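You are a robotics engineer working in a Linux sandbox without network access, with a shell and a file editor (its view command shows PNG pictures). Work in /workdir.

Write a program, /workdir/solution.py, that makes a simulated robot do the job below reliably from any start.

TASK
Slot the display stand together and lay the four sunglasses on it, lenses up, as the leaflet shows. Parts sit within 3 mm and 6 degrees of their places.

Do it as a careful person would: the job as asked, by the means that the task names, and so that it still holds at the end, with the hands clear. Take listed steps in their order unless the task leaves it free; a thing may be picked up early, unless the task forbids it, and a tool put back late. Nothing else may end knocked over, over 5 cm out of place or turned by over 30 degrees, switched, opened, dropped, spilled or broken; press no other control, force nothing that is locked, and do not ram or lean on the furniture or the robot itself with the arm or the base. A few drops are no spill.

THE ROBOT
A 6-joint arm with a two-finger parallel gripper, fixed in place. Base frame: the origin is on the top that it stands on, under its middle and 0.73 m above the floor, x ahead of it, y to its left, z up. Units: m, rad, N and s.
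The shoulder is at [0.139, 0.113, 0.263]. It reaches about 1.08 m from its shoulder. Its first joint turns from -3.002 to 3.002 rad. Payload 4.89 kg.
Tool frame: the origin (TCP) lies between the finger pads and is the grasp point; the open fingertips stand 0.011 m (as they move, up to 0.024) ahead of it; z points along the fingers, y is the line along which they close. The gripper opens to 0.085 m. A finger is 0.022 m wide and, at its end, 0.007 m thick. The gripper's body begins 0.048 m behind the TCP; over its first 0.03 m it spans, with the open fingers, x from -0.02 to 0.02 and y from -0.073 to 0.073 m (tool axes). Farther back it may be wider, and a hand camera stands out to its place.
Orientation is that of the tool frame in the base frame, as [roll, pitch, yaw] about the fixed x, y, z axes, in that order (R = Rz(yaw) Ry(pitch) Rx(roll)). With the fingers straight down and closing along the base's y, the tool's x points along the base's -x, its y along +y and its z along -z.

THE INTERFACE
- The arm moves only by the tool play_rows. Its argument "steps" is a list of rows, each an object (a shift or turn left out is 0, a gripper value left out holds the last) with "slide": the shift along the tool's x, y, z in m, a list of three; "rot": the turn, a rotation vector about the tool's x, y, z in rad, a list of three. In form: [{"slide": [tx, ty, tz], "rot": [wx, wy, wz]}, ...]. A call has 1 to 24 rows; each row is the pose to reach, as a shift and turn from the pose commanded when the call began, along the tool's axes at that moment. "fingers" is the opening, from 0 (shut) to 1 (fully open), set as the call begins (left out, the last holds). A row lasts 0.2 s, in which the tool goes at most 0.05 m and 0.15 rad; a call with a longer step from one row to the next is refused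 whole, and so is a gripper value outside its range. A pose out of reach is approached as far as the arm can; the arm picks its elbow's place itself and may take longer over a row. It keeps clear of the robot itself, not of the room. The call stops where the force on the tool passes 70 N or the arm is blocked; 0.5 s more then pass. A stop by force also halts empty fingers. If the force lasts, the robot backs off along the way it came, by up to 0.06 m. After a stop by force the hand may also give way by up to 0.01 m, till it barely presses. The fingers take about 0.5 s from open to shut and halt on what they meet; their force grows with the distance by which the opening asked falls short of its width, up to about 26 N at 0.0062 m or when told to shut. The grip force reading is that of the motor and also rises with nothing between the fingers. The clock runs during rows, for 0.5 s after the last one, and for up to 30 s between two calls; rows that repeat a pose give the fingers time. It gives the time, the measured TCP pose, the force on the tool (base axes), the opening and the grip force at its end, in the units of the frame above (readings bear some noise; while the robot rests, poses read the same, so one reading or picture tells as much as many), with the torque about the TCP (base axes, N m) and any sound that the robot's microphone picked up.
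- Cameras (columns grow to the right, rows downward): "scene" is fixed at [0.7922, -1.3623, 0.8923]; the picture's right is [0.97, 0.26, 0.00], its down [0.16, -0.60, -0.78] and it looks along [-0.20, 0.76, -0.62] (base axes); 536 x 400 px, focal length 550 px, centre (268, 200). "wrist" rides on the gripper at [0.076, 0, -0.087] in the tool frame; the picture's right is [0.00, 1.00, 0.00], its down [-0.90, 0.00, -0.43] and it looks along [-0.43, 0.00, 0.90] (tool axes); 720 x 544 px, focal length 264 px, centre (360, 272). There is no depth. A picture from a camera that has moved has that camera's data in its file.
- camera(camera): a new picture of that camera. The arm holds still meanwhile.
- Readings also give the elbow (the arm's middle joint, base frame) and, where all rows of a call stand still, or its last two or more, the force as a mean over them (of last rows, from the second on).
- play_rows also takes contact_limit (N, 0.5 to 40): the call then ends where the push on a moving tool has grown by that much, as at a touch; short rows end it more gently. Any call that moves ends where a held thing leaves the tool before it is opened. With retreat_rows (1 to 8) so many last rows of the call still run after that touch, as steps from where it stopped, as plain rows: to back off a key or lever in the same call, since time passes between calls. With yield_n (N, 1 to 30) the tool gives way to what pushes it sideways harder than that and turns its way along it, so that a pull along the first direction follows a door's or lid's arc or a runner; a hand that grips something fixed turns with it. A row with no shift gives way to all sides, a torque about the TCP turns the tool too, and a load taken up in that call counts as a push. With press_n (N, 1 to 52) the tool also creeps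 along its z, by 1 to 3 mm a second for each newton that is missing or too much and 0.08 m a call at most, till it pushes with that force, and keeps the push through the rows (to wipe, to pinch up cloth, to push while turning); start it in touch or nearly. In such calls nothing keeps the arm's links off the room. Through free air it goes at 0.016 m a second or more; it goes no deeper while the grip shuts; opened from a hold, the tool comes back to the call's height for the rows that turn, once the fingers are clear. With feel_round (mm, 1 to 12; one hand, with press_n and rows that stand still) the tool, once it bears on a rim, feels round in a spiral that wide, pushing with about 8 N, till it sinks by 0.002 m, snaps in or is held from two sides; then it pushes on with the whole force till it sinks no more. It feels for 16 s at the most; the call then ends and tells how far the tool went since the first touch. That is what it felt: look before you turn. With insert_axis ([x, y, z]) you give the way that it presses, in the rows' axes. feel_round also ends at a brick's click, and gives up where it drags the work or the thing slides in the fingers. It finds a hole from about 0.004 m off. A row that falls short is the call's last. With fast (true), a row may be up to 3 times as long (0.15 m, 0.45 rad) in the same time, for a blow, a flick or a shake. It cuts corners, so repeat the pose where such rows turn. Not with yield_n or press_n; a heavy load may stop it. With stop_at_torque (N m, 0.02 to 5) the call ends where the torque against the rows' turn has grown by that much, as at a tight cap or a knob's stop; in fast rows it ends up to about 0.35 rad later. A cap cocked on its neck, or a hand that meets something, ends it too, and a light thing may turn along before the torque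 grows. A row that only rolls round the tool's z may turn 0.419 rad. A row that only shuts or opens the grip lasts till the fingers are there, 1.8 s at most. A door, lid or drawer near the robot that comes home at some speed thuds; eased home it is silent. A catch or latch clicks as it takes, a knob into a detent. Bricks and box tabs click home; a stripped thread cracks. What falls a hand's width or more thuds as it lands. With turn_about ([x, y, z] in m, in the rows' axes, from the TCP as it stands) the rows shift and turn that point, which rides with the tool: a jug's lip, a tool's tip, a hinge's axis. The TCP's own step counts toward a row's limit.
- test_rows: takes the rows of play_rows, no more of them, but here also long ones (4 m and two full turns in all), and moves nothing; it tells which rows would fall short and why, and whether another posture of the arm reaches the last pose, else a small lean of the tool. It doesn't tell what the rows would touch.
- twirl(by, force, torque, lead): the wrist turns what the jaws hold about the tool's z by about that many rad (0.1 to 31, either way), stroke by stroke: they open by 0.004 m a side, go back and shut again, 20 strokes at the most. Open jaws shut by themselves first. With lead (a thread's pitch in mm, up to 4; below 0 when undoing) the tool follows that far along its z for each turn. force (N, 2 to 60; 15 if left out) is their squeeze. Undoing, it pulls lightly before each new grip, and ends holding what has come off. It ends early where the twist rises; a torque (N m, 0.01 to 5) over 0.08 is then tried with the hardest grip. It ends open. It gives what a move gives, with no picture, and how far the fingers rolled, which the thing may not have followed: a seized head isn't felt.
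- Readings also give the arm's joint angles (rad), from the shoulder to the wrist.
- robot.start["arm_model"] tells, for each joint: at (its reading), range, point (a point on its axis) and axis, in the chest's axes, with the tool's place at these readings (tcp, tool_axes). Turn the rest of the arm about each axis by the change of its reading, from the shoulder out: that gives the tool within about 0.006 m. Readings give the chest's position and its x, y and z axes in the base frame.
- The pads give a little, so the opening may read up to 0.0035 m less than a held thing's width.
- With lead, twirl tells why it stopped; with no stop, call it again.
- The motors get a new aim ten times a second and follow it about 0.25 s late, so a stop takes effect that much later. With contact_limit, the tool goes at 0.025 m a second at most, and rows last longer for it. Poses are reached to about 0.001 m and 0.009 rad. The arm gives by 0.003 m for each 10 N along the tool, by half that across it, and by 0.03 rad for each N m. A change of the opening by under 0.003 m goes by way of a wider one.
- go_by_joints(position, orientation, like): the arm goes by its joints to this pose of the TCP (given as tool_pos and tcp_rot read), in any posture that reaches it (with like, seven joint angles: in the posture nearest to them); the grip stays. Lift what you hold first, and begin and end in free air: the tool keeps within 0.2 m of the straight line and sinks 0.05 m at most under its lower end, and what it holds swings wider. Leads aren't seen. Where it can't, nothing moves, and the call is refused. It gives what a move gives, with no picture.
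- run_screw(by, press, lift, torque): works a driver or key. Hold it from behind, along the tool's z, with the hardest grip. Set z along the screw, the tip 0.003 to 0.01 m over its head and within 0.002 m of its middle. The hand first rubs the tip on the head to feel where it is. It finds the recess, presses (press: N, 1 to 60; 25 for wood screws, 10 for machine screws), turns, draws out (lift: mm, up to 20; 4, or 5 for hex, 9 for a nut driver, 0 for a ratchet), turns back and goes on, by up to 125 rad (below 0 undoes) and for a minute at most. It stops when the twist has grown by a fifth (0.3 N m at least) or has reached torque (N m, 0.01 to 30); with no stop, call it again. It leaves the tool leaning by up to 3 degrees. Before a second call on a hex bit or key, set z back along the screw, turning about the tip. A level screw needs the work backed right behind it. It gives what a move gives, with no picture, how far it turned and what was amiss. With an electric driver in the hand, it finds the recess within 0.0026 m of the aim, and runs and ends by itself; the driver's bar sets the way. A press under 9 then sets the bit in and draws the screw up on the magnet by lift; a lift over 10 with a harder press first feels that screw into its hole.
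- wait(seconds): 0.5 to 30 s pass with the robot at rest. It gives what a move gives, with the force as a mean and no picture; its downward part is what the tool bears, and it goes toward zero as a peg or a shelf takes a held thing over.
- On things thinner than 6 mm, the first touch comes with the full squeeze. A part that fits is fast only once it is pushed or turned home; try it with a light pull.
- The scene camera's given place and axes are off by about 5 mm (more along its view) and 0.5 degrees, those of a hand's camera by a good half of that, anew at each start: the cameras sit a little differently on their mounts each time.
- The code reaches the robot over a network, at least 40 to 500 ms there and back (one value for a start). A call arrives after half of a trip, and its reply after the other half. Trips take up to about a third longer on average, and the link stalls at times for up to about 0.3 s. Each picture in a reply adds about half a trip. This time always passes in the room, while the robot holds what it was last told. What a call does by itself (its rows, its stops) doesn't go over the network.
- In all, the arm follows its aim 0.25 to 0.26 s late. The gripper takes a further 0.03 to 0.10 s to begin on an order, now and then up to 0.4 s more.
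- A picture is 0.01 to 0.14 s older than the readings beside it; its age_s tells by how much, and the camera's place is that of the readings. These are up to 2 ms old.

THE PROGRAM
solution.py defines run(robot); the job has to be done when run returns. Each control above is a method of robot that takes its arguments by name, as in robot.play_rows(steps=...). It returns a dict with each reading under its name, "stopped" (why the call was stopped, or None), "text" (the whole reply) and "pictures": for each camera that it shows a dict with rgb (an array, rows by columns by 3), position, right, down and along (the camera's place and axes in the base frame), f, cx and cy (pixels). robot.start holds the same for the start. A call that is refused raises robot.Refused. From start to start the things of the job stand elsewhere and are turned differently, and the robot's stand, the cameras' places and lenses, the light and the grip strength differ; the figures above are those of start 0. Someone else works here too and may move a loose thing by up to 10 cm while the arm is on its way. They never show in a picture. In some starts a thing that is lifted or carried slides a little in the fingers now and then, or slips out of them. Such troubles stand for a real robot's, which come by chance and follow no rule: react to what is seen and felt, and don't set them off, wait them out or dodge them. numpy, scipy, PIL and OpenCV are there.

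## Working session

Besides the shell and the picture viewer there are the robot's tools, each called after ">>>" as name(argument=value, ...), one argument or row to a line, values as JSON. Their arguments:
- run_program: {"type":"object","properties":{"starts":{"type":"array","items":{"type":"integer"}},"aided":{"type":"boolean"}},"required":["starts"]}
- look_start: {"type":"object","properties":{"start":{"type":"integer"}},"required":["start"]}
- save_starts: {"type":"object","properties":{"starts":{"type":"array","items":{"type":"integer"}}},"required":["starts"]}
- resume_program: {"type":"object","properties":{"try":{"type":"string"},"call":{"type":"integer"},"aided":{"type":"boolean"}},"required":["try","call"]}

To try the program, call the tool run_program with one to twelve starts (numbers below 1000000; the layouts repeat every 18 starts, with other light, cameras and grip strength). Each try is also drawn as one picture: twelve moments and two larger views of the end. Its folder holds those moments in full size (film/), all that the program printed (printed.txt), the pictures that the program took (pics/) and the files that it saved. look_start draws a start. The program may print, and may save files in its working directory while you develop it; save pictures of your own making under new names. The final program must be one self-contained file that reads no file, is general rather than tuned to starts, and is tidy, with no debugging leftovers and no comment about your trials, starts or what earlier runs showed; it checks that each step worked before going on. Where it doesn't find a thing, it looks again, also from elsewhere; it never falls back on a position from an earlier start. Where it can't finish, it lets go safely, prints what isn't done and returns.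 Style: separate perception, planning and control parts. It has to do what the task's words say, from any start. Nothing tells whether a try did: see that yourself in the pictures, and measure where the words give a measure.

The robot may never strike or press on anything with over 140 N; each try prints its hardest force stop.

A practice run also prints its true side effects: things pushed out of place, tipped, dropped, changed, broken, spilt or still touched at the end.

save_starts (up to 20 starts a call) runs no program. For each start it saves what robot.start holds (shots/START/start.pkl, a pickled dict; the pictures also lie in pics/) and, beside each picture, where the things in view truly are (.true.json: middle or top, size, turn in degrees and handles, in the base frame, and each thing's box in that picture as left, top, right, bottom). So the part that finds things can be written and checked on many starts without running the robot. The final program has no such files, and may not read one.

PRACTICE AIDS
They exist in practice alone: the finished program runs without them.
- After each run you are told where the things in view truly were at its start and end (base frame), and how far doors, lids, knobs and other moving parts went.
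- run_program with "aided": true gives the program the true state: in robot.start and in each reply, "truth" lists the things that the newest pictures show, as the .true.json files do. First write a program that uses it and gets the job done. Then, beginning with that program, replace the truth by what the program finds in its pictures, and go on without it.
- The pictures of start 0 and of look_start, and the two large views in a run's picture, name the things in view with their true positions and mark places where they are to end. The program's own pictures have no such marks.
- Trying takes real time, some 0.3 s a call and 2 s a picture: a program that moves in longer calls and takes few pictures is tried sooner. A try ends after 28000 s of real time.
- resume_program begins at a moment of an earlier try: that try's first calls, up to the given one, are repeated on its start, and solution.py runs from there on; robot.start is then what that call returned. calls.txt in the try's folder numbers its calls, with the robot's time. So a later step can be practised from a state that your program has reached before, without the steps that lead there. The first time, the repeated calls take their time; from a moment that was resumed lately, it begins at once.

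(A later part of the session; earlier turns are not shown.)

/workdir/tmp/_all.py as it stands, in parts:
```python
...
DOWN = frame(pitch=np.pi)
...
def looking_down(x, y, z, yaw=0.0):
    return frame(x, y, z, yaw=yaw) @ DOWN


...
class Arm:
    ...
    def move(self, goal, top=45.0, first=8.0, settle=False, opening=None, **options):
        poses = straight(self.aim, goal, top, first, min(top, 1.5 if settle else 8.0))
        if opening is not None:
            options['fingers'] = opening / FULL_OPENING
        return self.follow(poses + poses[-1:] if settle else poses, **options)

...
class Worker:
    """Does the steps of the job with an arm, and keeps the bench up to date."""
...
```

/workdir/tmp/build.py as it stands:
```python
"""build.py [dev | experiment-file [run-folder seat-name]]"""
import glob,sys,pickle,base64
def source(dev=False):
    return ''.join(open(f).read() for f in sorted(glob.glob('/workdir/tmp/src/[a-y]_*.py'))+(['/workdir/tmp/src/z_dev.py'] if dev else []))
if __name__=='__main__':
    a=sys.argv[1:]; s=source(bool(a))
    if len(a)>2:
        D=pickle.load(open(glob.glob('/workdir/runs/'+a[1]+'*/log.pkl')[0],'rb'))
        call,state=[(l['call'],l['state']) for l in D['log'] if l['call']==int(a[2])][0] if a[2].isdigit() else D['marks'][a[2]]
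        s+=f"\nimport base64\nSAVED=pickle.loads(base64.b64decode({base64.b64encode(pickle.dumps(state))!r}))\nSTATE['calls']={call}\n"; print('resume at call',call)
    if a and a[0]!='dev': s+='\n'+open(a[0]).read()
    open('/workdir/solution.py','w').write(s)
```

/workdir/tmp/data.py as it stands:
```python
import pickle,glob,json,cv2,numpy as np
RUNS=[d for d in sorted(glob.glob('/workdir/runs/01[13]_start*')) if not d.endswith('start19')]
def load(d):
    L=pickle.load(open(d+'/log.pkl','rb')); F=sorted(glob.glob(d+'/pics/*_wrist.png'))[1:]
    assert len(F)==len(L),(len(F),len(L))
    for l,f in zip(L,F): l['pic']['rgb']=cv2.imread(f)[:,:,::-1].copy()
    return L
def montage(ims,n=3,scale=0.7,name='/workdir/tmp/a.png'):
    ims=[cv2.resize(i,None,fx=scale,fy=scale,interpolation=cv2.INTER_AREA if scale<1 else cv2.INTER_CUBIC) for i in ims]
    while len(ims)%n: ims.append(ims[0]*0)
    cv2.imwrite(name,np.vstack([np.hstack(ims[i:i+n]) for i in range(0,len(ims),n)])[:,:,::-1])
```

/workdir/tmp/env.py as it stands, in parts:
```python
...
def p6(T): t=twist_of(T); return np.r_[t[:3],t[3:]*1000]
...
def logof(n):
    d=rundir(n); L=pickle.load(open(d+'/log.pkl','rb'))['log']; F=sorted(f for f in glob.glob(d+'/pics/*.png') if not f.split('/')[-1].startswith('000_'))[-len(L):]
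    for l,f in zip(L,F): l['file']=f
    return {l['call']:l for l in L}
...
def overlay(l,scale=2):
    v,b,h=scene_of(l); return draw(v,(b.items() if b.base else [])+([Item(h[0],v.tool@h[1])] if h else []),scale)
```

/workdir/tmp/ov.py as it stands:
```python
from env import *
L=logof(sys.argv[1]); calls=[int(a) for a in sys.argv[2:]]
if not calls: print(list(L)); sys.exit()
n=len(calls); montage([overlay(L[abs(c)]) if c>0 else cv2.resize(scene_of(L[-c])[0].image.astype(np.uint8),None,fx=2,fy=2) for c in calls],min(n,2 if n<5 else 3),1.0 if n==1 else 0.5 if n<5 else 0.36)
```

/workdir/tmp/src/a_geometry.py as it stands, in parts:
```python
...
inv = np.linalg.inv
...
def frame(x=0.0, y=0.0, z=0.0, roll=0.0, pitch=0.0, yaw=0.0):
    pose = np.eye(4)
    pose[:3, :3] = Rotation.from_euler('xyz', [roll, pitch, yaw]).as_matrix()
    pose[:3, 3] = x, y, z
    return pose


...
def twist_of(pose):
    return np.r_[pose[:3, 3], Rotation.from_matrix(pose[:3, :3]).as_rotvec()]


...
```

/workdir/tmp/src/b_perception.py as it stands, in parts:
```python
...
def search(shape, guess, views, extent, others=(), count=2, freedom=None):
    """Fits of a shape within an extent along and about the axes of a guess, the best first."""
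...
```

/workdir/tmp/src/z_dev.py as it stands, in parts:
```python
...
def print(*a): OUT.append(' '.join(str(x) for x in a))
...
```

```bash
cd /workdir/runs; sed -n '/== rail of step 2/,$p' 025_start41/trace.txt | cut -c1-150 | head -75
```

```text
== rail of step 2 call 86 clock 183.6 cpu 22
    search 0.99,0.99*0.99/108 0.91,0.89*0.89/108 0.84,0.84*0.83/116 [ 0.2 -0.3 -0.1 -0.2  0.1 -1.6]
    length 1.00,1.00*0.99/108 [-0.   0.  -0.1 -0.1  0.1  0.2]
    fingers 0 6.2 [-0.7  0.4  0.6]
    length 0.98,0.98*0.85/51 [-1.2 -0.5 -0.   1.7 -0.1 -0.1]
    search 0.98,0.98*0.85/51 0.95,0.94*0.84/48 [-1.3 -0.5  0.4  1.7  1.7 -0.2]
    refine 0.85,0.79*0.73/763 [ 0.2  0.1  0.  -0.   0.  -0.9]
    refine 0.84,0.80*0.95/211 [-0.3  0.1  0.  -3.7  0.   0.9]
    refine 0.89,0.85*0.65/103 [-0.4 -0.3  0.  -2.9  0.   0.5]
    peck 99 1 [  0.3   0.1   4.4  -0.1 -28.9   1.5] [-0.1  0.6 -0.6]
    peck 101 1 [ -0.4   0.2   4.7  -2.4 -28.9  -5.6] [-0.6 -0.5  0.1]
    peck 103 0 [  0.4  -0.2   2.9  -0.1 -28.9   3.5] [0.4 0.4 0.3]
    peck 104 1 [-0.2 -0.4  0.3 -2.1  1.1  1.5] [-0.1 -0.7 -0.7]
    fingers 16 15.9 [ 0.   0.  -0.8]
    refine 0.92,0.89*0.79/925 [-0.3  0.1  0.  -0.  -0.   0.6]
    refine 0.88,0.85*0.98/176 [ 0.5 -0.1  0.  -4.9 -0.  -0.6]
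    refine 0.93,0.90*0.99/176 [ 0.1 -0.5 -1.  -2.7 -4.   1.4]
    refine 0.93,0.91*0.99/176 [ 0.2 -0.4 -1.3 -0.9 -4.2  0.3]
    search 0.93,0.90*0.99/176 0.78,0.76*0.98/176 [ 0.2 -0.4 -6.9 -2.6 -1.1  0.4]
  placed rail of step 2 True [ 0.6  0.   0.  -4.9 -0.   1.8]
== rail of step 3 call 108 clock 228.2 cpu 23
    search 0.92,0.92*0.99/109 0.92,0.92*0.99/108 0.81,0.79*0.94/108 [15.3 -0.2 -0.  -0.2 -0.  -2.1]
    length 0.92,0.92*0.99/109 [ 0.1 -0.  -0.  -0.1 -0.   0. ]
    fingers 0 6.1 [0.3 0.7 0.7]
    length 0.81,0.81*0.85/50 [-0.  -0.5 -0.   2.   0.1 -0.5]
    search 0.80,0.80*0.82/73 0.76,0.76*0.83/77 [ -5.6  -0.4   6.6   1.  149.3  -4. ]
    refine 0.83,0.77*0.79/1018 [ 0.5 -0.2  0.  -0.   0.  -0.9]
    refine 0.85,0.79*0.87/245 [-0.5  0.   0.  -2.7 -0.   0.8]
    refine 0.81,0.77*0.76/112 [-0.1 -0.3 -0.   1.7 -0.   0.1]
    peck 122 1 [ -0.6  -0.6  14.   -1.7 -30.   -4.3] [ 0.4  0.6 -0.2]
    peck 124 1 [ -0.3  -0.4   8.5  -1.7 -28.   -2.3] [-0.2  0.5 -0.1]
    peck 126 1 [  0.1   0.3   8.6  -1.7 -28.   -2.3] [ 0.3  0.1 -0.2]
    peck 128 1 [ -0.    0.3   8.5  -1.4 -28.    5.7] [0.4 0.  0. ]
    peck 130 1 [  0.6  -0.3   8.5  -1.4 -28.    4.7] [-0.5  0.3  0.9]
    peck 132 1 [ -1.4   0.6   8.6  -1.6 -28.  -11.3] [-0.1 -0.2 -0.3]
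    peck 134 1 [ -0.8   0.3   9.   -3.6 -28.    4.7] [ 0.2  0.7 -0.9]
    peck 136 1 [  0.8  -0.1   8.3  -1.3 -28.    6.7] [-0.2  0.7 -0.2]
    peck 138 1 [  0.8   0.3   9.2  -3.9 -28.  -16.3] [ 0.5  0.2 -0.5]
    peck 140 1 [  0.2   0.4   8.3  -3.6 -26.    1.7] [-0.3 -0.4  0.3]
    peck 142 1 [ -0.6  -0.5  10.   -2.5 -26.    6.7] [ 1.3 -0.5 -0.5]
    peck 144 1 [  0.3  -0.7  10.3  -0.6 -26.  -14.3] [ 0.4 -0.4 -0.4]
    peck 146 1 [  0.    0.9  12.5  -0.5 -28.   -6.3] [-0.8  0.3 -0.4]
    peck 148 1 [ -0.6  -0.2  12.3   4.7 -27.   13.8] [ 1.1 -0.3 -0.1]
    peck 150 1 [ -0.1  -0.5  12.2   4.4 -26.  -12.2] [1.  0.2 0.9]
    peck 152 1 [ -0.4   0.8  11.7   4.4 -25.  -12.2] [-0.3 -0.7  0.4]
    peck 154 1 [ -0.1  -0.3  13.1  13.7 -24.9  11.9] [ 1.8 -0.1 -0.2]
    peck 156 1 [ -0.4  -1.4  14.1  13.4 -23.1 -12.1] [-0.1 -0.7  0.5]
    peck 158 1 [  1.1   0.9  15.1  13.3 -23.1 -21.1] [-0.7 -1.  -0.4]
    peck 160 1 [ -1.7   0.4  13.7  13.8 -22.9  16.9] [ 0.7 -0.3  1.3]
    peck 162 1 [  0.8  -0.3   8.1  13.6 -23.   -0.1] [-0.2 -0.3 -0.2]
    peck 164 1 [  0.8  -0.7   8.2  18.3 -25.2 -18.1] [1.3 0.7 0. ]
    peck 166 1 [ -1.5  -0.1   9.   18.8 -24.8  17.9] [ 0.5 -0.4  0.1]
    peck 168 1 [  0.2  -0.4  10.   20.7 -24.9  12.9] [ 1.3 -0.3  0.3]
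    peck 170 1 [ -0.1  -0.7   8.2  25.3 -25.2 -17. ] [ 0.5 -0.2  0.4]
    peck 172 1 [  0.3  -0.4   8.1  31.7 -20.9   9. ] [ 1.8 -0.1  0.6]
    peck 174 1 [  0.5  -0.    7.9  32.7 -19.8  12. ] [0.6 0.4 0. ]
    peck 176 1 [  0.3  -0.3   7.7  37.3 -20.4 -23. ] [0.7 0.6 0.6]
    peck 178 1 [ -0.2  -0.6   7.8  37.6 -19.    2. ] [1.7 0.6 0.1]
    peck 180 1 [ -0.5  -0.3   8.8  44.7 -16.6  18. ] [ 2.3 -0.1  0.2]
    peck 182 1 [ -0.2  -0.5   7.7  50.4 -19.5 -18.9] [ 1.8  0.7 -0.2]
rail of step 3: the rail does not go in
    refine 0.88,0.84*0.82/3894 [-0.1  0.  -0.  -0.   0.  -1.5]
    length 0.83,0.83*0.86/50 [-0.  -0.1 -0.   0.3  0.1  2.2]
    search 0.83,0.82*0.86/69 0.81,0.81*0.82/72 [-4.1 -0.   1.3 -0.2 99.7 -0.1]
    refine 0.80,0.74*0.80/1014 [ 0.2 -0.1  0.  -0.   0.   0.9]
    refine 0.86,0.81*0.89/241 [ 0.6  0.2  0.   2.  -0.   0.3]
    refine 0.84,0.80*0.76/114 [-0.5  0.2 -0.   0.3 -0.   0.5]
    peck 196 1 [  0.1   0.4  12.9   3.4 -32.9   4.1] [-0.4  0.4  0. ]
    peck 198 1 [  0.2  -0.    8.6   3.2 -33.9  -4.9] [-0.8  0.  -0.4]
    peck 200 1 [ -0.5   0.2  10.5   3.2 -33.9  -4.9] [-0.3  0.5 -0.2]
    peck 202 1 [ -0.6  -0.6   8.3   3.4 -32.9   4.1] [-0.3  0.   0.3]
    peck 204 1 [  0.4  -0.2   9.4   3.4 -33.9   4.1] [ 0.  -0.2 -0.3]
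    peck 206 1 [  0.2   0.4   8.7  -0.8 -32.9  -7. ] [ 0.4  0.4 -0.8]
    peck 208 1 [  0.2  -0.8   8.3  -0.5 -32.9  11. ] [-0.2  0.4 -0.3]
    peck 210 1 [  0.8   0.5   8.1  -0.5 -31.9   9. ] [-0.4  0.2  0.6]
```

```bash
cd /workdir/tmp; python3 ov.py 025_start38;  python3 ov.py 025_start41 | cut -c1-200; python3 - <<'E'
from env import *
L=logof('025_start38'); c=[k for k in L if k>=37][:2]; d=[k for k in L if k>62][:2]; M=logof('025_start41'); e=[k for k in M if k>108][:1]
print(c,d,e)
montage([overlay(L[k]) for k in (c[1],d[1])]+[overlay(L[[k for k in L if k>14][0]]),overlay(M[e[0]])],2,0.5)
E
```

```text
[3, 6, 8, 10, 12, 14, 16, 24, 37, 39, 47, 62, 64, 72, 76, 78, 80, 83, 87, 89, 91, 94]
[3, 6, 8, 10, 12, 14, 16, 24, 35, 37, 45, 68, 70, 78, 86, 88, 96, 108, 111, 119, 186, 188, 190, 193, 260, 262, 264, 267]
[37, 39] [64, 72] [111]
```

View /workdir/tmp/a.png

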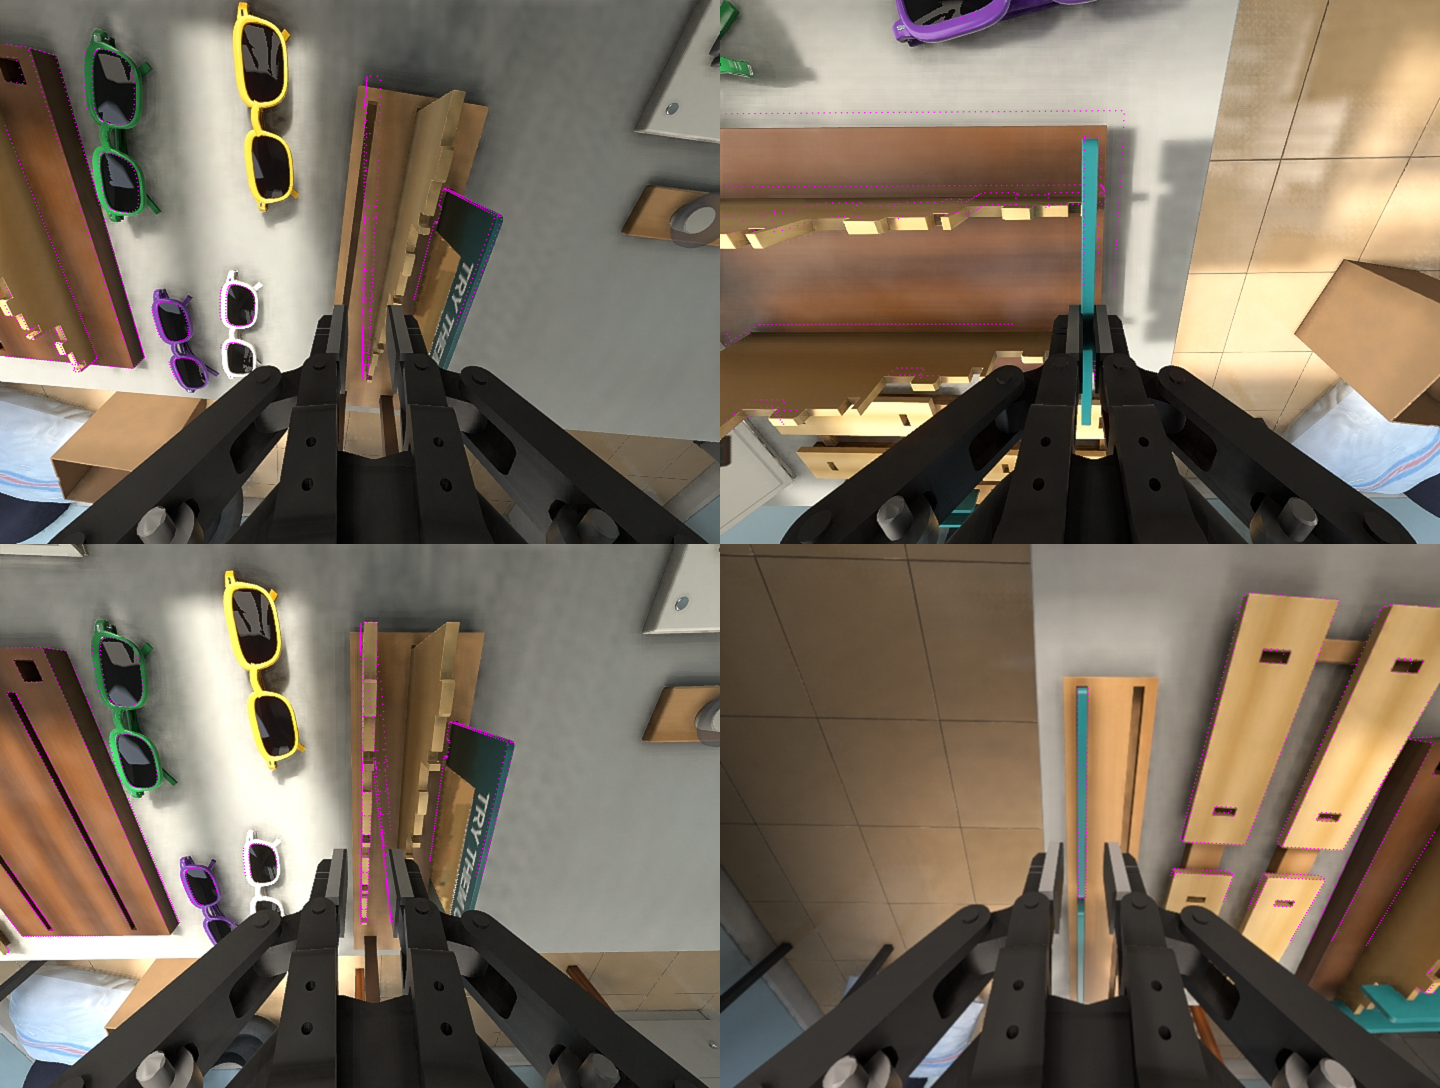

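```bash
cd /workdir/tmp; for s in 37 38 39 40 41 42; do echo "-- $s"; sed '/== first cheek/,$d' ../runs/025_start$s/trace.txt | cut -c1-170 | head -6; done; cat > t8.py <<'E'
from env import *
for s in (37,38,39,40,41,42):
    L=logof(f'025_start{s}'); c=[k for k in L if k>14][0]; st=L[c]['state']
    tr=[t for t in L[3]['truth'] if 'base' in t['name']][0]
    print(s,p6(st['correction']),p6(st['base']),tr)
E
python3 t8.py | cut -c1-260
```

```text
-- 37
    search 1.00,0.99*0.75/668 0.92,0.90*0.75/661 0.92,0.90*0.75/661 0.73,0.65*0.60/682 0.73,0.65*0.60/682 [ 58.4 -35.    0.   -0.   -0.  -22.4]
    refine 0.99,0.98*0.85/4051 [-2.9  2.7 -0.  -0.  -0.  -3.9]
    refine 0.92,0.90*0.84/4041 [ 2.9 -2.7 -0.   0.   0.  -3.8]
    search 0.95,0.93*0.98/457 0.92,0.90*0.70/513 0.54,0.47*0.97/404 0.49,0.42*0.88/522 0.46,0.38*0.90/528 [ -95.7  254.6   -0.    -0.    -0.  -244.3]
    search 0.97,0.97*0.99/248 0.97,0.97*0.99/232 0.98,0.98*0.98/241 0.93,0.93*0.99/230 0.85,0.83*0.90/247 [ 120.3 -352.     0.     0.    -0.    -3.8]
    search 0.92,0.92*1.00/672 0.94,0.94*0.98/460 0.91,0.91*1.00/715 0.88,0.88*1.00/668 0.77,0.75*0.92/745 [ -43.2 -210.2    0.     0.    -0.   -30.6]
-- 38
    search 0.99,0.98*0.66/683 0.92,0.89*0.67/683 0.92,0.89*0.67/683 0.67,0.60*0.52/670 0.56,0.47*0.51/800 [ 41.9  64.8  -0.   -0.    0.  -10.6]
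    refine 0.90,0.88*0.76/4025 [ 1.1 -5.3 -0.  -0.   0.  -0.3]
    refine 0.85,0.82*0.76/4031 [-1.2  5.3 -0.   0.  -0.  -0.1]
    search 0.94,0.92*1.00/589 0.63,0.56*0.93/611 0.56,0.49*0.91/588 0.57,0.48*0.86/611 0.53,0.46*0.87/602 [ 29.7 354.5  -0.    0.    0.  -21. ]
    search 1.00,1.00*0.96/232 0.98,0.98*0.97/241 0.95,0.95*0.96/232 0.92,0.92*0.97/256 0.84,0.84*0.90/232 [ -28.3 -263.1   -0.     0.    -0.    -6.2]
    search 0.98,0.98*1.00/685 0.93,0.93*0.99/660 0.92,0.92*0.98/690 0.95,0.95*0.94/492 0.80,0.77*0.94/696 [ -41.5 -120.     0.    -0.    -0.   -35.8]
-- 39
    search 1.00,1.00*1.00/696 0.91,0.90*1.00/696 0.91,0.90*1.00/696 0.78,0.73*0.95/696 0.65,0.63*0.83/671 [-13.2 -26.2   0.    0.   -0.   64.6]
    refine 1.00,0.99*0.98/4010 [-0.5 -2.5  0.   0.   0.  -1.3]
    refine 0.92,0.91*0.98/4017 [ 0.5  2.5  0.  -0.  -0.  -1.2]
    search 0.93,0.89*1.00/611 0.91,0.88*0.84/616 0.46,0.39*0.86/615 0.45,0.38*0.87/452 0.46,0.38*0.87/602 [ -76.5  267.1   -0.     0.    -0.  -175.5]
    search 0.98,0.98*0.98/241 0.96,0.96*0.99/252 0.96,0.96*0.97/232 0.95,0.95*0.97/232 0.85,0.83*0.89/240 [  66.3 -396.1    0.     0.     0.   -34. ]
    search 0.93,0.93*0.99/507 0.88,0.88*1.00/683 0.87,0.87*1.00/686 0.84,0.84*1.00/668 0.76,0.73*0.92/719 [ -82.8 -290.2    0.     0.    -0.    -8.2]
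-- 40
    search 0.84,0.83*0.91/696 0.77,0.75*0.91/696 0.77,0.75*0.91/696 0.62,0.61*0.69/665 0.48,0.41*0.73/696 [-24.4  20.5   0.    0.    0.  -75.6]
    refine 1.00,0.99*0.93/4083 [ 0.3 -0.1  0.   0.   0.  -0.6]
    refine 0.92,0.90*0.92/4071 [-0.3  0.1  0.  -0.  -0.  -0.6]
    search 0.95,0.93*0.99/609 0.49,0.42*0.88/602 0.50,0.43*0.79/577 0.48,0.40*0.85/587 0.42,0.35*0.90/608 [-68.6 312.4   0.   -0.    0.  -94.5]
    search 0.99,0.99*0.98/233 0.97,0.97*0.99/234 0.94,0.94*0.95/232 0.95,0.94*0.95/232 0.87,0.85*0.87/232 [  70.3 -345.    -0.     0.     0.    14.2]
    search 0.96,0.96*1.00/649 0.95,0.94*1.00/713 0.92,0.92*0.98/454 0.89,0.89*0.99/665 0.80,0.78*0.93/743 [-112.5 -168.6    0.     0.    -0.    35.8]
-- 41
    search 0.98,0.95*0.87/652 0.92,0.88*0.87/646 0.92,0.87*0.87/646 0.60,0.53*0.69/681 0.60,0.53*0.69/681 [ 60.6 -32.6  -0.    0.    0.   66.8]
    refine 0.99,0.96*0.94/3971 [ 1.1 -2.4 -0.  -0.   0.   2.4]
    refine 0.92,0.88*0.93/3973 [-1.1  2.4 -0.   0.  -0.   2.5]
    search 0.89,0.85*0.99/560 0.91,0.87*0.84/566 0.64,0.57*0.98/549 0.42,0.35*0.90/590 0.38,0.32*0.94/576 [-22.  238.    0.    0.    0.    5.1]
    search 0.94,0.94*0.98/245 0.87,0.87*0.99/232 0.88,0.88*0.96/232 0.84,0.82*0.90/245 0.79,0.77*0.89/232 [ 139.7 -359.2   -0.     0.    -0.    14.5]
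    search 0.91,0.91*1.00/745 0.92,0.91*0.99/436 0.89,0.89*1.00/655 0.89,0.88*1.00/646 0.76,0.73*0.92/745 [ 112.  -216.8    0.    -0.    -0.   -40.6]
-- 42
    search 0.78,0.75*0.93/623 0.76,0.74*0.93/623 0.72,0.70*0.93/627 0.72,0.69*0.93/627 0.64,0.63*0.89/688 [-98.3 -21.6  -0.    0.   -0.   77.3]
    refine 0.99,0.97*0.89/3947 [-2.3 -4.8 -0.   0.   0.   3.6]
    refine 0.91,0.89*0.89/3955 [ 2.4  4.8 -0.  -0.  -0.   3.7]
    search 0.94,0.93*0.96/535 0.93,0.92*0.80/559 0.68,0.62*0.95/529 0.57,0.51*0.92/561 0.54,0.49*0.87/521 [-98.7 233.1  -0.    0.    0.  174.4]
    search 0.96,0.96*0.99/245 0.95,0.95*0.99/232 0.94,0.94*0.99/232 0.94,0.94*0.97/259 0.79,0.77*0.91/254 [  20.9 -388.    -0.     0.     0.     0.4]
    search 0.93,0.92*1.00/708 0.95,0.95*0.97/548 0.89,0.88*1.00/663 0.87,0.87*0.98/695 0.73,0.70*0.91/709 [-161.1 -212.5    0.     0.    -0.    51.2]
37 [ 2.13 -1.88  0.09  1.86  0.48  4.66] [ 455.61 -432.25   -0.     -0.     -0.    -26.29] {'name': 'stand base', 'centre': [0.455, -0.432, 0.009], 'size': [0.18, 0.296, 0.018], 'yaw': 89.0, 'tilt': 0, 'foot_top_z': [0.0, 0.018]}
38 [-4.41  2.99 -1.66  1.63 -2.5  -1.45] [ 443.01 -340.54    0.     -0.      0.    -10.9 ] {'name': 'stand base', 'centre': [0.435, -0.34, 0.009], 'size': [0.18, 0.296, 0.018], 'yaw': 89.0, 'tilt': 0, 'foot_top_z': [0.0, 0.018]}
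39 [-0.03 -0.48  0.79  0.07 -5.55 -1.24] [ 386.42 -428.74   -0.      0.      0.     63.28] {'name': 'stand base', 'centre': [0.386, -0.429, 0.009], 'size': [0.18, 0.296, 0.018], 'yaw': 94.0, 'tilt': 0, 'foot_top_z': [0.0, 0.018]}
40 [-1.65 -1.89  5.36  1.97  3.98  1.57] [ 375.85 -379.58   -0.      0.      0.    -76.16] {'name': 'stand base', 'centre': [0.375, -0.38, 0.009], 'size': [0.18, 0.296, 0.018], 'yaw': 86.0, 'tilt': 0, 'foot_top_z': [0.0, 0.018]}
41 [-2.45 -0.73  0.25 -3.99  0.64 -2.57] [ 461.85 -434.93   -0.     -0.      0.     69.26] {'name': 'stand base', 'centre': [0.462, -0.434, 0.009], 'size': [0.18, 0.296, 0.018], 'yaw': 94.0, 'tilt': 0, 'foot_top_z': [0.0, 0.018]}
42 [-4.11  0.69 -7.79  2.7  -2.23  0.74] [ 299.74 -426.64   -0.      0.      0.     80.92] {'name': 'stand base', 'centre': [0.3, -0.427, 0.009], 'size': [0.18, 0.296, 0.018], 'yaw': 95.0, 'tilt': 0, 'foot_top_z': [0.0, 0.018]}
```

```bash
cd /workdir/tmp; cat > e7.py <<'E'
import re
def experiment(robot):
    w = Worker(robot); arm = w.arm
    arm.move(looking_down(560, -250, 330), opening=20, settle=True)
    def test(poses):
        steps = [twist_of(inv(arm.aim) @ p) for p in poses]
        return robot.r.test_rows(steps=[{'slide': list(s[:3] / 1000), 'rot': list(s[3:])} for s in steps])['text']
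    first = True
    for az in (-0.3, -1.0):
      for lean in (0, 0.3):
        for yaw in (0, -1.57, -3.0, 1.57):
            row = []
            for z in (30, 60, 90, 120, 160, 200, 250, 300, 350):
                def at(r): return frame(yaw=az) @ frame(r, 0, z, pitch=lean) @ frame(yaw=yaw - (az if abs(yaw) > 2 else 0)) @ DOWN
                t = test([frame(560, -250, 330, yaw=yaw / 2) @ DOWN, at(480), at(150)])
                if first: print(t); first = False
                m = re.search(r'row 3[^;]*?: ([^;]*); short by ([\d.]+) m', t)
                row.append((150 + round(1000 * float(m.group(2)))) if m else t[-120:])
            print(az, lean, yaw, row)
    print(robot.start['arm_model'])
E
python3 build.py e7.py
```

```text
(no output)
```

>>> run_program(
  starts=[42],
  aided=true,
)

```text
start 42: the program ran to its end; ended at 27 s after 145 calls; force stops 0; side effects: none; picture: runs/026_start42/film.png
truly, at the start (base frame, m): stand base middle [0.3, -0.427, 0.009], turned 95.0 degrees; stepped cheek middle [0.301, -0.137, 0.057], turned 100.0 degrees; forked post middle [0.47, -0.099, 0.075], turned 100.0 degrees; stepped cheek middle [0.294, -0.101, 0.057], turned 100.0 degrees; forked post middle [0.46, -0.043, 0.075], turned 100.0 degrees; mirror sign middle [0.306, -0.061, 0.054], turned -170.0 degrees; front rail middle [0.421, -0.758, 0.018], turned 180.0 degrees; shelf board middle [0.429, -0.653, 0.015], turned -177.0 degrees; white sunglasses middle [0.439, -0.225, 0.013], turned 173.0 degrees; front rail middle [0.249, -0.758, 0.018], turned 180.0 degrees; shelf board middle [0.243, -0.662, 0.015], turned -177.0 degrees; green sunglasses middle [0.246, -0.284, 0.013], turned -173.0 degrees; front rail middle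 [0.421, -0.722, 0.018], turned 180.0 degrees; shelf board middle [0.425, -0.573, 0.015], turned -177.0 degrees; purple sunglasses middle [0.42, -0.287, 0.013], turned -178.0 degrees; front rail middle [0.249, -0.722, 0.018], turned 180.0 degrees
truly, at the end (base frame, m): stand base middle [0.3, -0.427, 0.009], turned 95.0 degrees; stepped cheek middle [0.301, -0.137, 0.057], turned 100.0 degrees; forked post middle [0.47, -0.099, 0.075], turned 100.0 degrees; stepped cheek middle [0.294, -0.101, 0.057], turned 100.0 degrees; forked post middle [0.46, -0.043, 0.075], turned 100.0 degrees; mirror sign middle [0.306, -0.061, 0.054], turned -170.0 degrees; front rail middle [0.421, -0.758, 0.018], turned 180.0 degrees; shelf board middle [0.429, -0.653, 0.015], turned -177.0 degrees; white sunglasses middle [0.439, -0.225, 0.013], turned 173.0 degrees; front rail middle [0.249, -0.758, 0.018], turned 180.0 degrees; shelf board middle [0.243, -0.662, 0.015], turned -177.0 degrees; green sunglasses middle [0.246, -0.284, 0.013], turned -173.0 degrees; front rail middle [0.421, -0.722, 0.018], turned 180.0 degrees; shelf board middle [0.425, -0.573, 0.015], turned -177.0 degrees; purple sunglasses middle [0.42, -0.287, 0.013], turned -178.0 degrees; front rail middle [0.249, -0.722, 0.018], turned 180.0 degrees
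-1.0 0 -1.57 [328, 315, 297, 283, 242, 232, 206, 195, 176]
-1.0 0 -3.0 [323, 314, 297, 282, 241, 226, 212, 198, 179]
-1.0 0 1.57 [328, 314, 296, 282, 241, 221, 199, 196, 177]
-1.0 0.3 0 [266, 272, 281, 281, 174, 178, 163, 'every row is in reach', 'every row is in reach']
-1.0 0.3 -1.57 [303, 297, 289, 285, 190, 187, 156, 'every row is in reach', 'every row is in reach']
-1.0 0.3 -3.0 [300, 297, 289, 283, 166, 168, 'every row is in reach', 'every row is in reach', 'every row is in reach']
-1.0 0.3 1.57 [303, 297, 290, 285, 169, 167, 'every row is in reach', 'every row is in reach', 'every row is in reach']
{'at': [-0.82188, -0.15289, 0.0, 2.22582, 2.07293, 1.5708, -0.82118], 'range': [[-2.96706, 2.96706], [-1.65806, 1.95477], [0.0, 0.0], [0.03491, 2.86234], [-1.15192, 4.76475], [-2.96706, 2.96706], [-3.05433, 3.05433]], 'point': [[0.06, 0.0, 0.0], [0.1611, 0.094, 0.0], [0.1611, 0.094, 0.0], [0.0211, 0.0522, 0.4201], [0.255, -0.1995, 0.2314], [0.348, -0.113, 0.2314], [0.4161, -0.1862, 0.1314]], 'axis': [[0.0, 0.0, 1.0], [0.7324, 0.6809, 0.0], [0.0, 0.0, 0.0], [0.7324, 0.6809, 0.0], [-0.7324, -0.6809, 0.0], [-0.6809, 0.7324, 0.0002], [-0.0002, 0.0001, -1.0]], 'slides': [False, False, False, False, False, False, False], 'tcp': [0.4161, -0.1862, -0.0107], 'tool_axes': [[-1.0, 0.0006, 0.0002], [0.0006, 1.0, 0.0001], [-0.0002, 0.0001, -1.0]]}
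end calls 1 clock 3.0 cpu 1
```

```bash
cd /workdir; cut -c1-600 runs/026*/trace.txt | head -40
```

```text
would fall short: row 3 (row 3: the arm would meet the robot's body; short by 0.19 m and 0.0 rad; no clear posture reaches the last pose from here)
-0.3 0 0 [340, 334, 327, 312, 274, 252, 244, 231, 212]
-0.3 0 -1.57 [339, 332, 324, 311, 271, 253, 236, 229, 211]
-0.3 0 -3.0 [341, 333, 326, 311, 271, 262, 249, 231, 211]
-0.3 0 1.57 [338, 332, 325, 310, 271, 247, 235, 228, 209]
-0.3 0.3 0 [264, 261, 249, 227, 210, 210, 202, 179, 156]
-0.3 0.3 -1.57 [264, 259, 247, 226, 214, 212, 186, 177, 158]
-0.3 0.3 -3.0 [264, 261, 247, 225, 215, 216, 200, 180, 158]
-0.3 0.3 1.57 [262, 259, 246, 226, 200, 198, 183, 175, 155]
-1.0 0 0 [310, 305, 296, 282, 241, 225, 215, 198, 178]
-1.0 0 -1.57 [328, 315, 297, 283, 242, 232, 206, 195, 176]
-1.0 0 -3.0 [323, 314, 297, 282, 241, 226, 212, 198, 179]
-1.0 0 1.57 [328, 314, 296, 282, 241, 221, 199, 196, 177]
-1.0 0.3 0 [266, 272, 281, 281, 174, 178, 163, 'every row is in reach', 'every row is in reach']
-1.0 0.3 -1.57 [303, 297, 289, 285, 190, 187, 156, 'every row is in reach', 'every row is in reach']
-1.0 0.3 -3.0 [300, 297, 289, 283, 166, 168, 'every row is in reach', 'every row is in reach', 'every row is in reach']
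-1.0 0.3 1.57 [303, 297, 290, 285, 169, 167, 'every row is in reach', 'every row is in reach', 'every row is in reach']
{'at': [-0.82188, -0.15289, 0.0, 2.22582, 2.07293, 1.5708, -0.82118], 'range': [[-2.96706, 2.96706], [-1.65806, 1.95477], [0.0, 0.0], [0.03491, 2.86234], [-1.15192, 4.76475], [-2.96706, 2.96706], [-3.05433, 3.05433]], 'point': [[0.06, 0.0, 0.0], [0.1611, 0.094, 0.0], [0.1611, 0.094, 0.0], [0.0211, 0.0522, 0.4201], [0.255, -0.1995, 0.2314], [0.348, -0.113, 0.2314], [0.4161, -0.1862, 0.1314]], 'axis': [[0.0, 0.0, 1.0], [0.7324, 0.6809, 0.0], [0.0, 0.0, 0.0], [0.7324, 0.6809, 0.0], [-0.7324, -0.6809, 0.0], [-0.6809, 0.7324, 0.0002], [-0.0002, 0.0001, -1.0]], 'slides': [False, False, False, False,
end calls 1 clock 3.0 cpu 1
```

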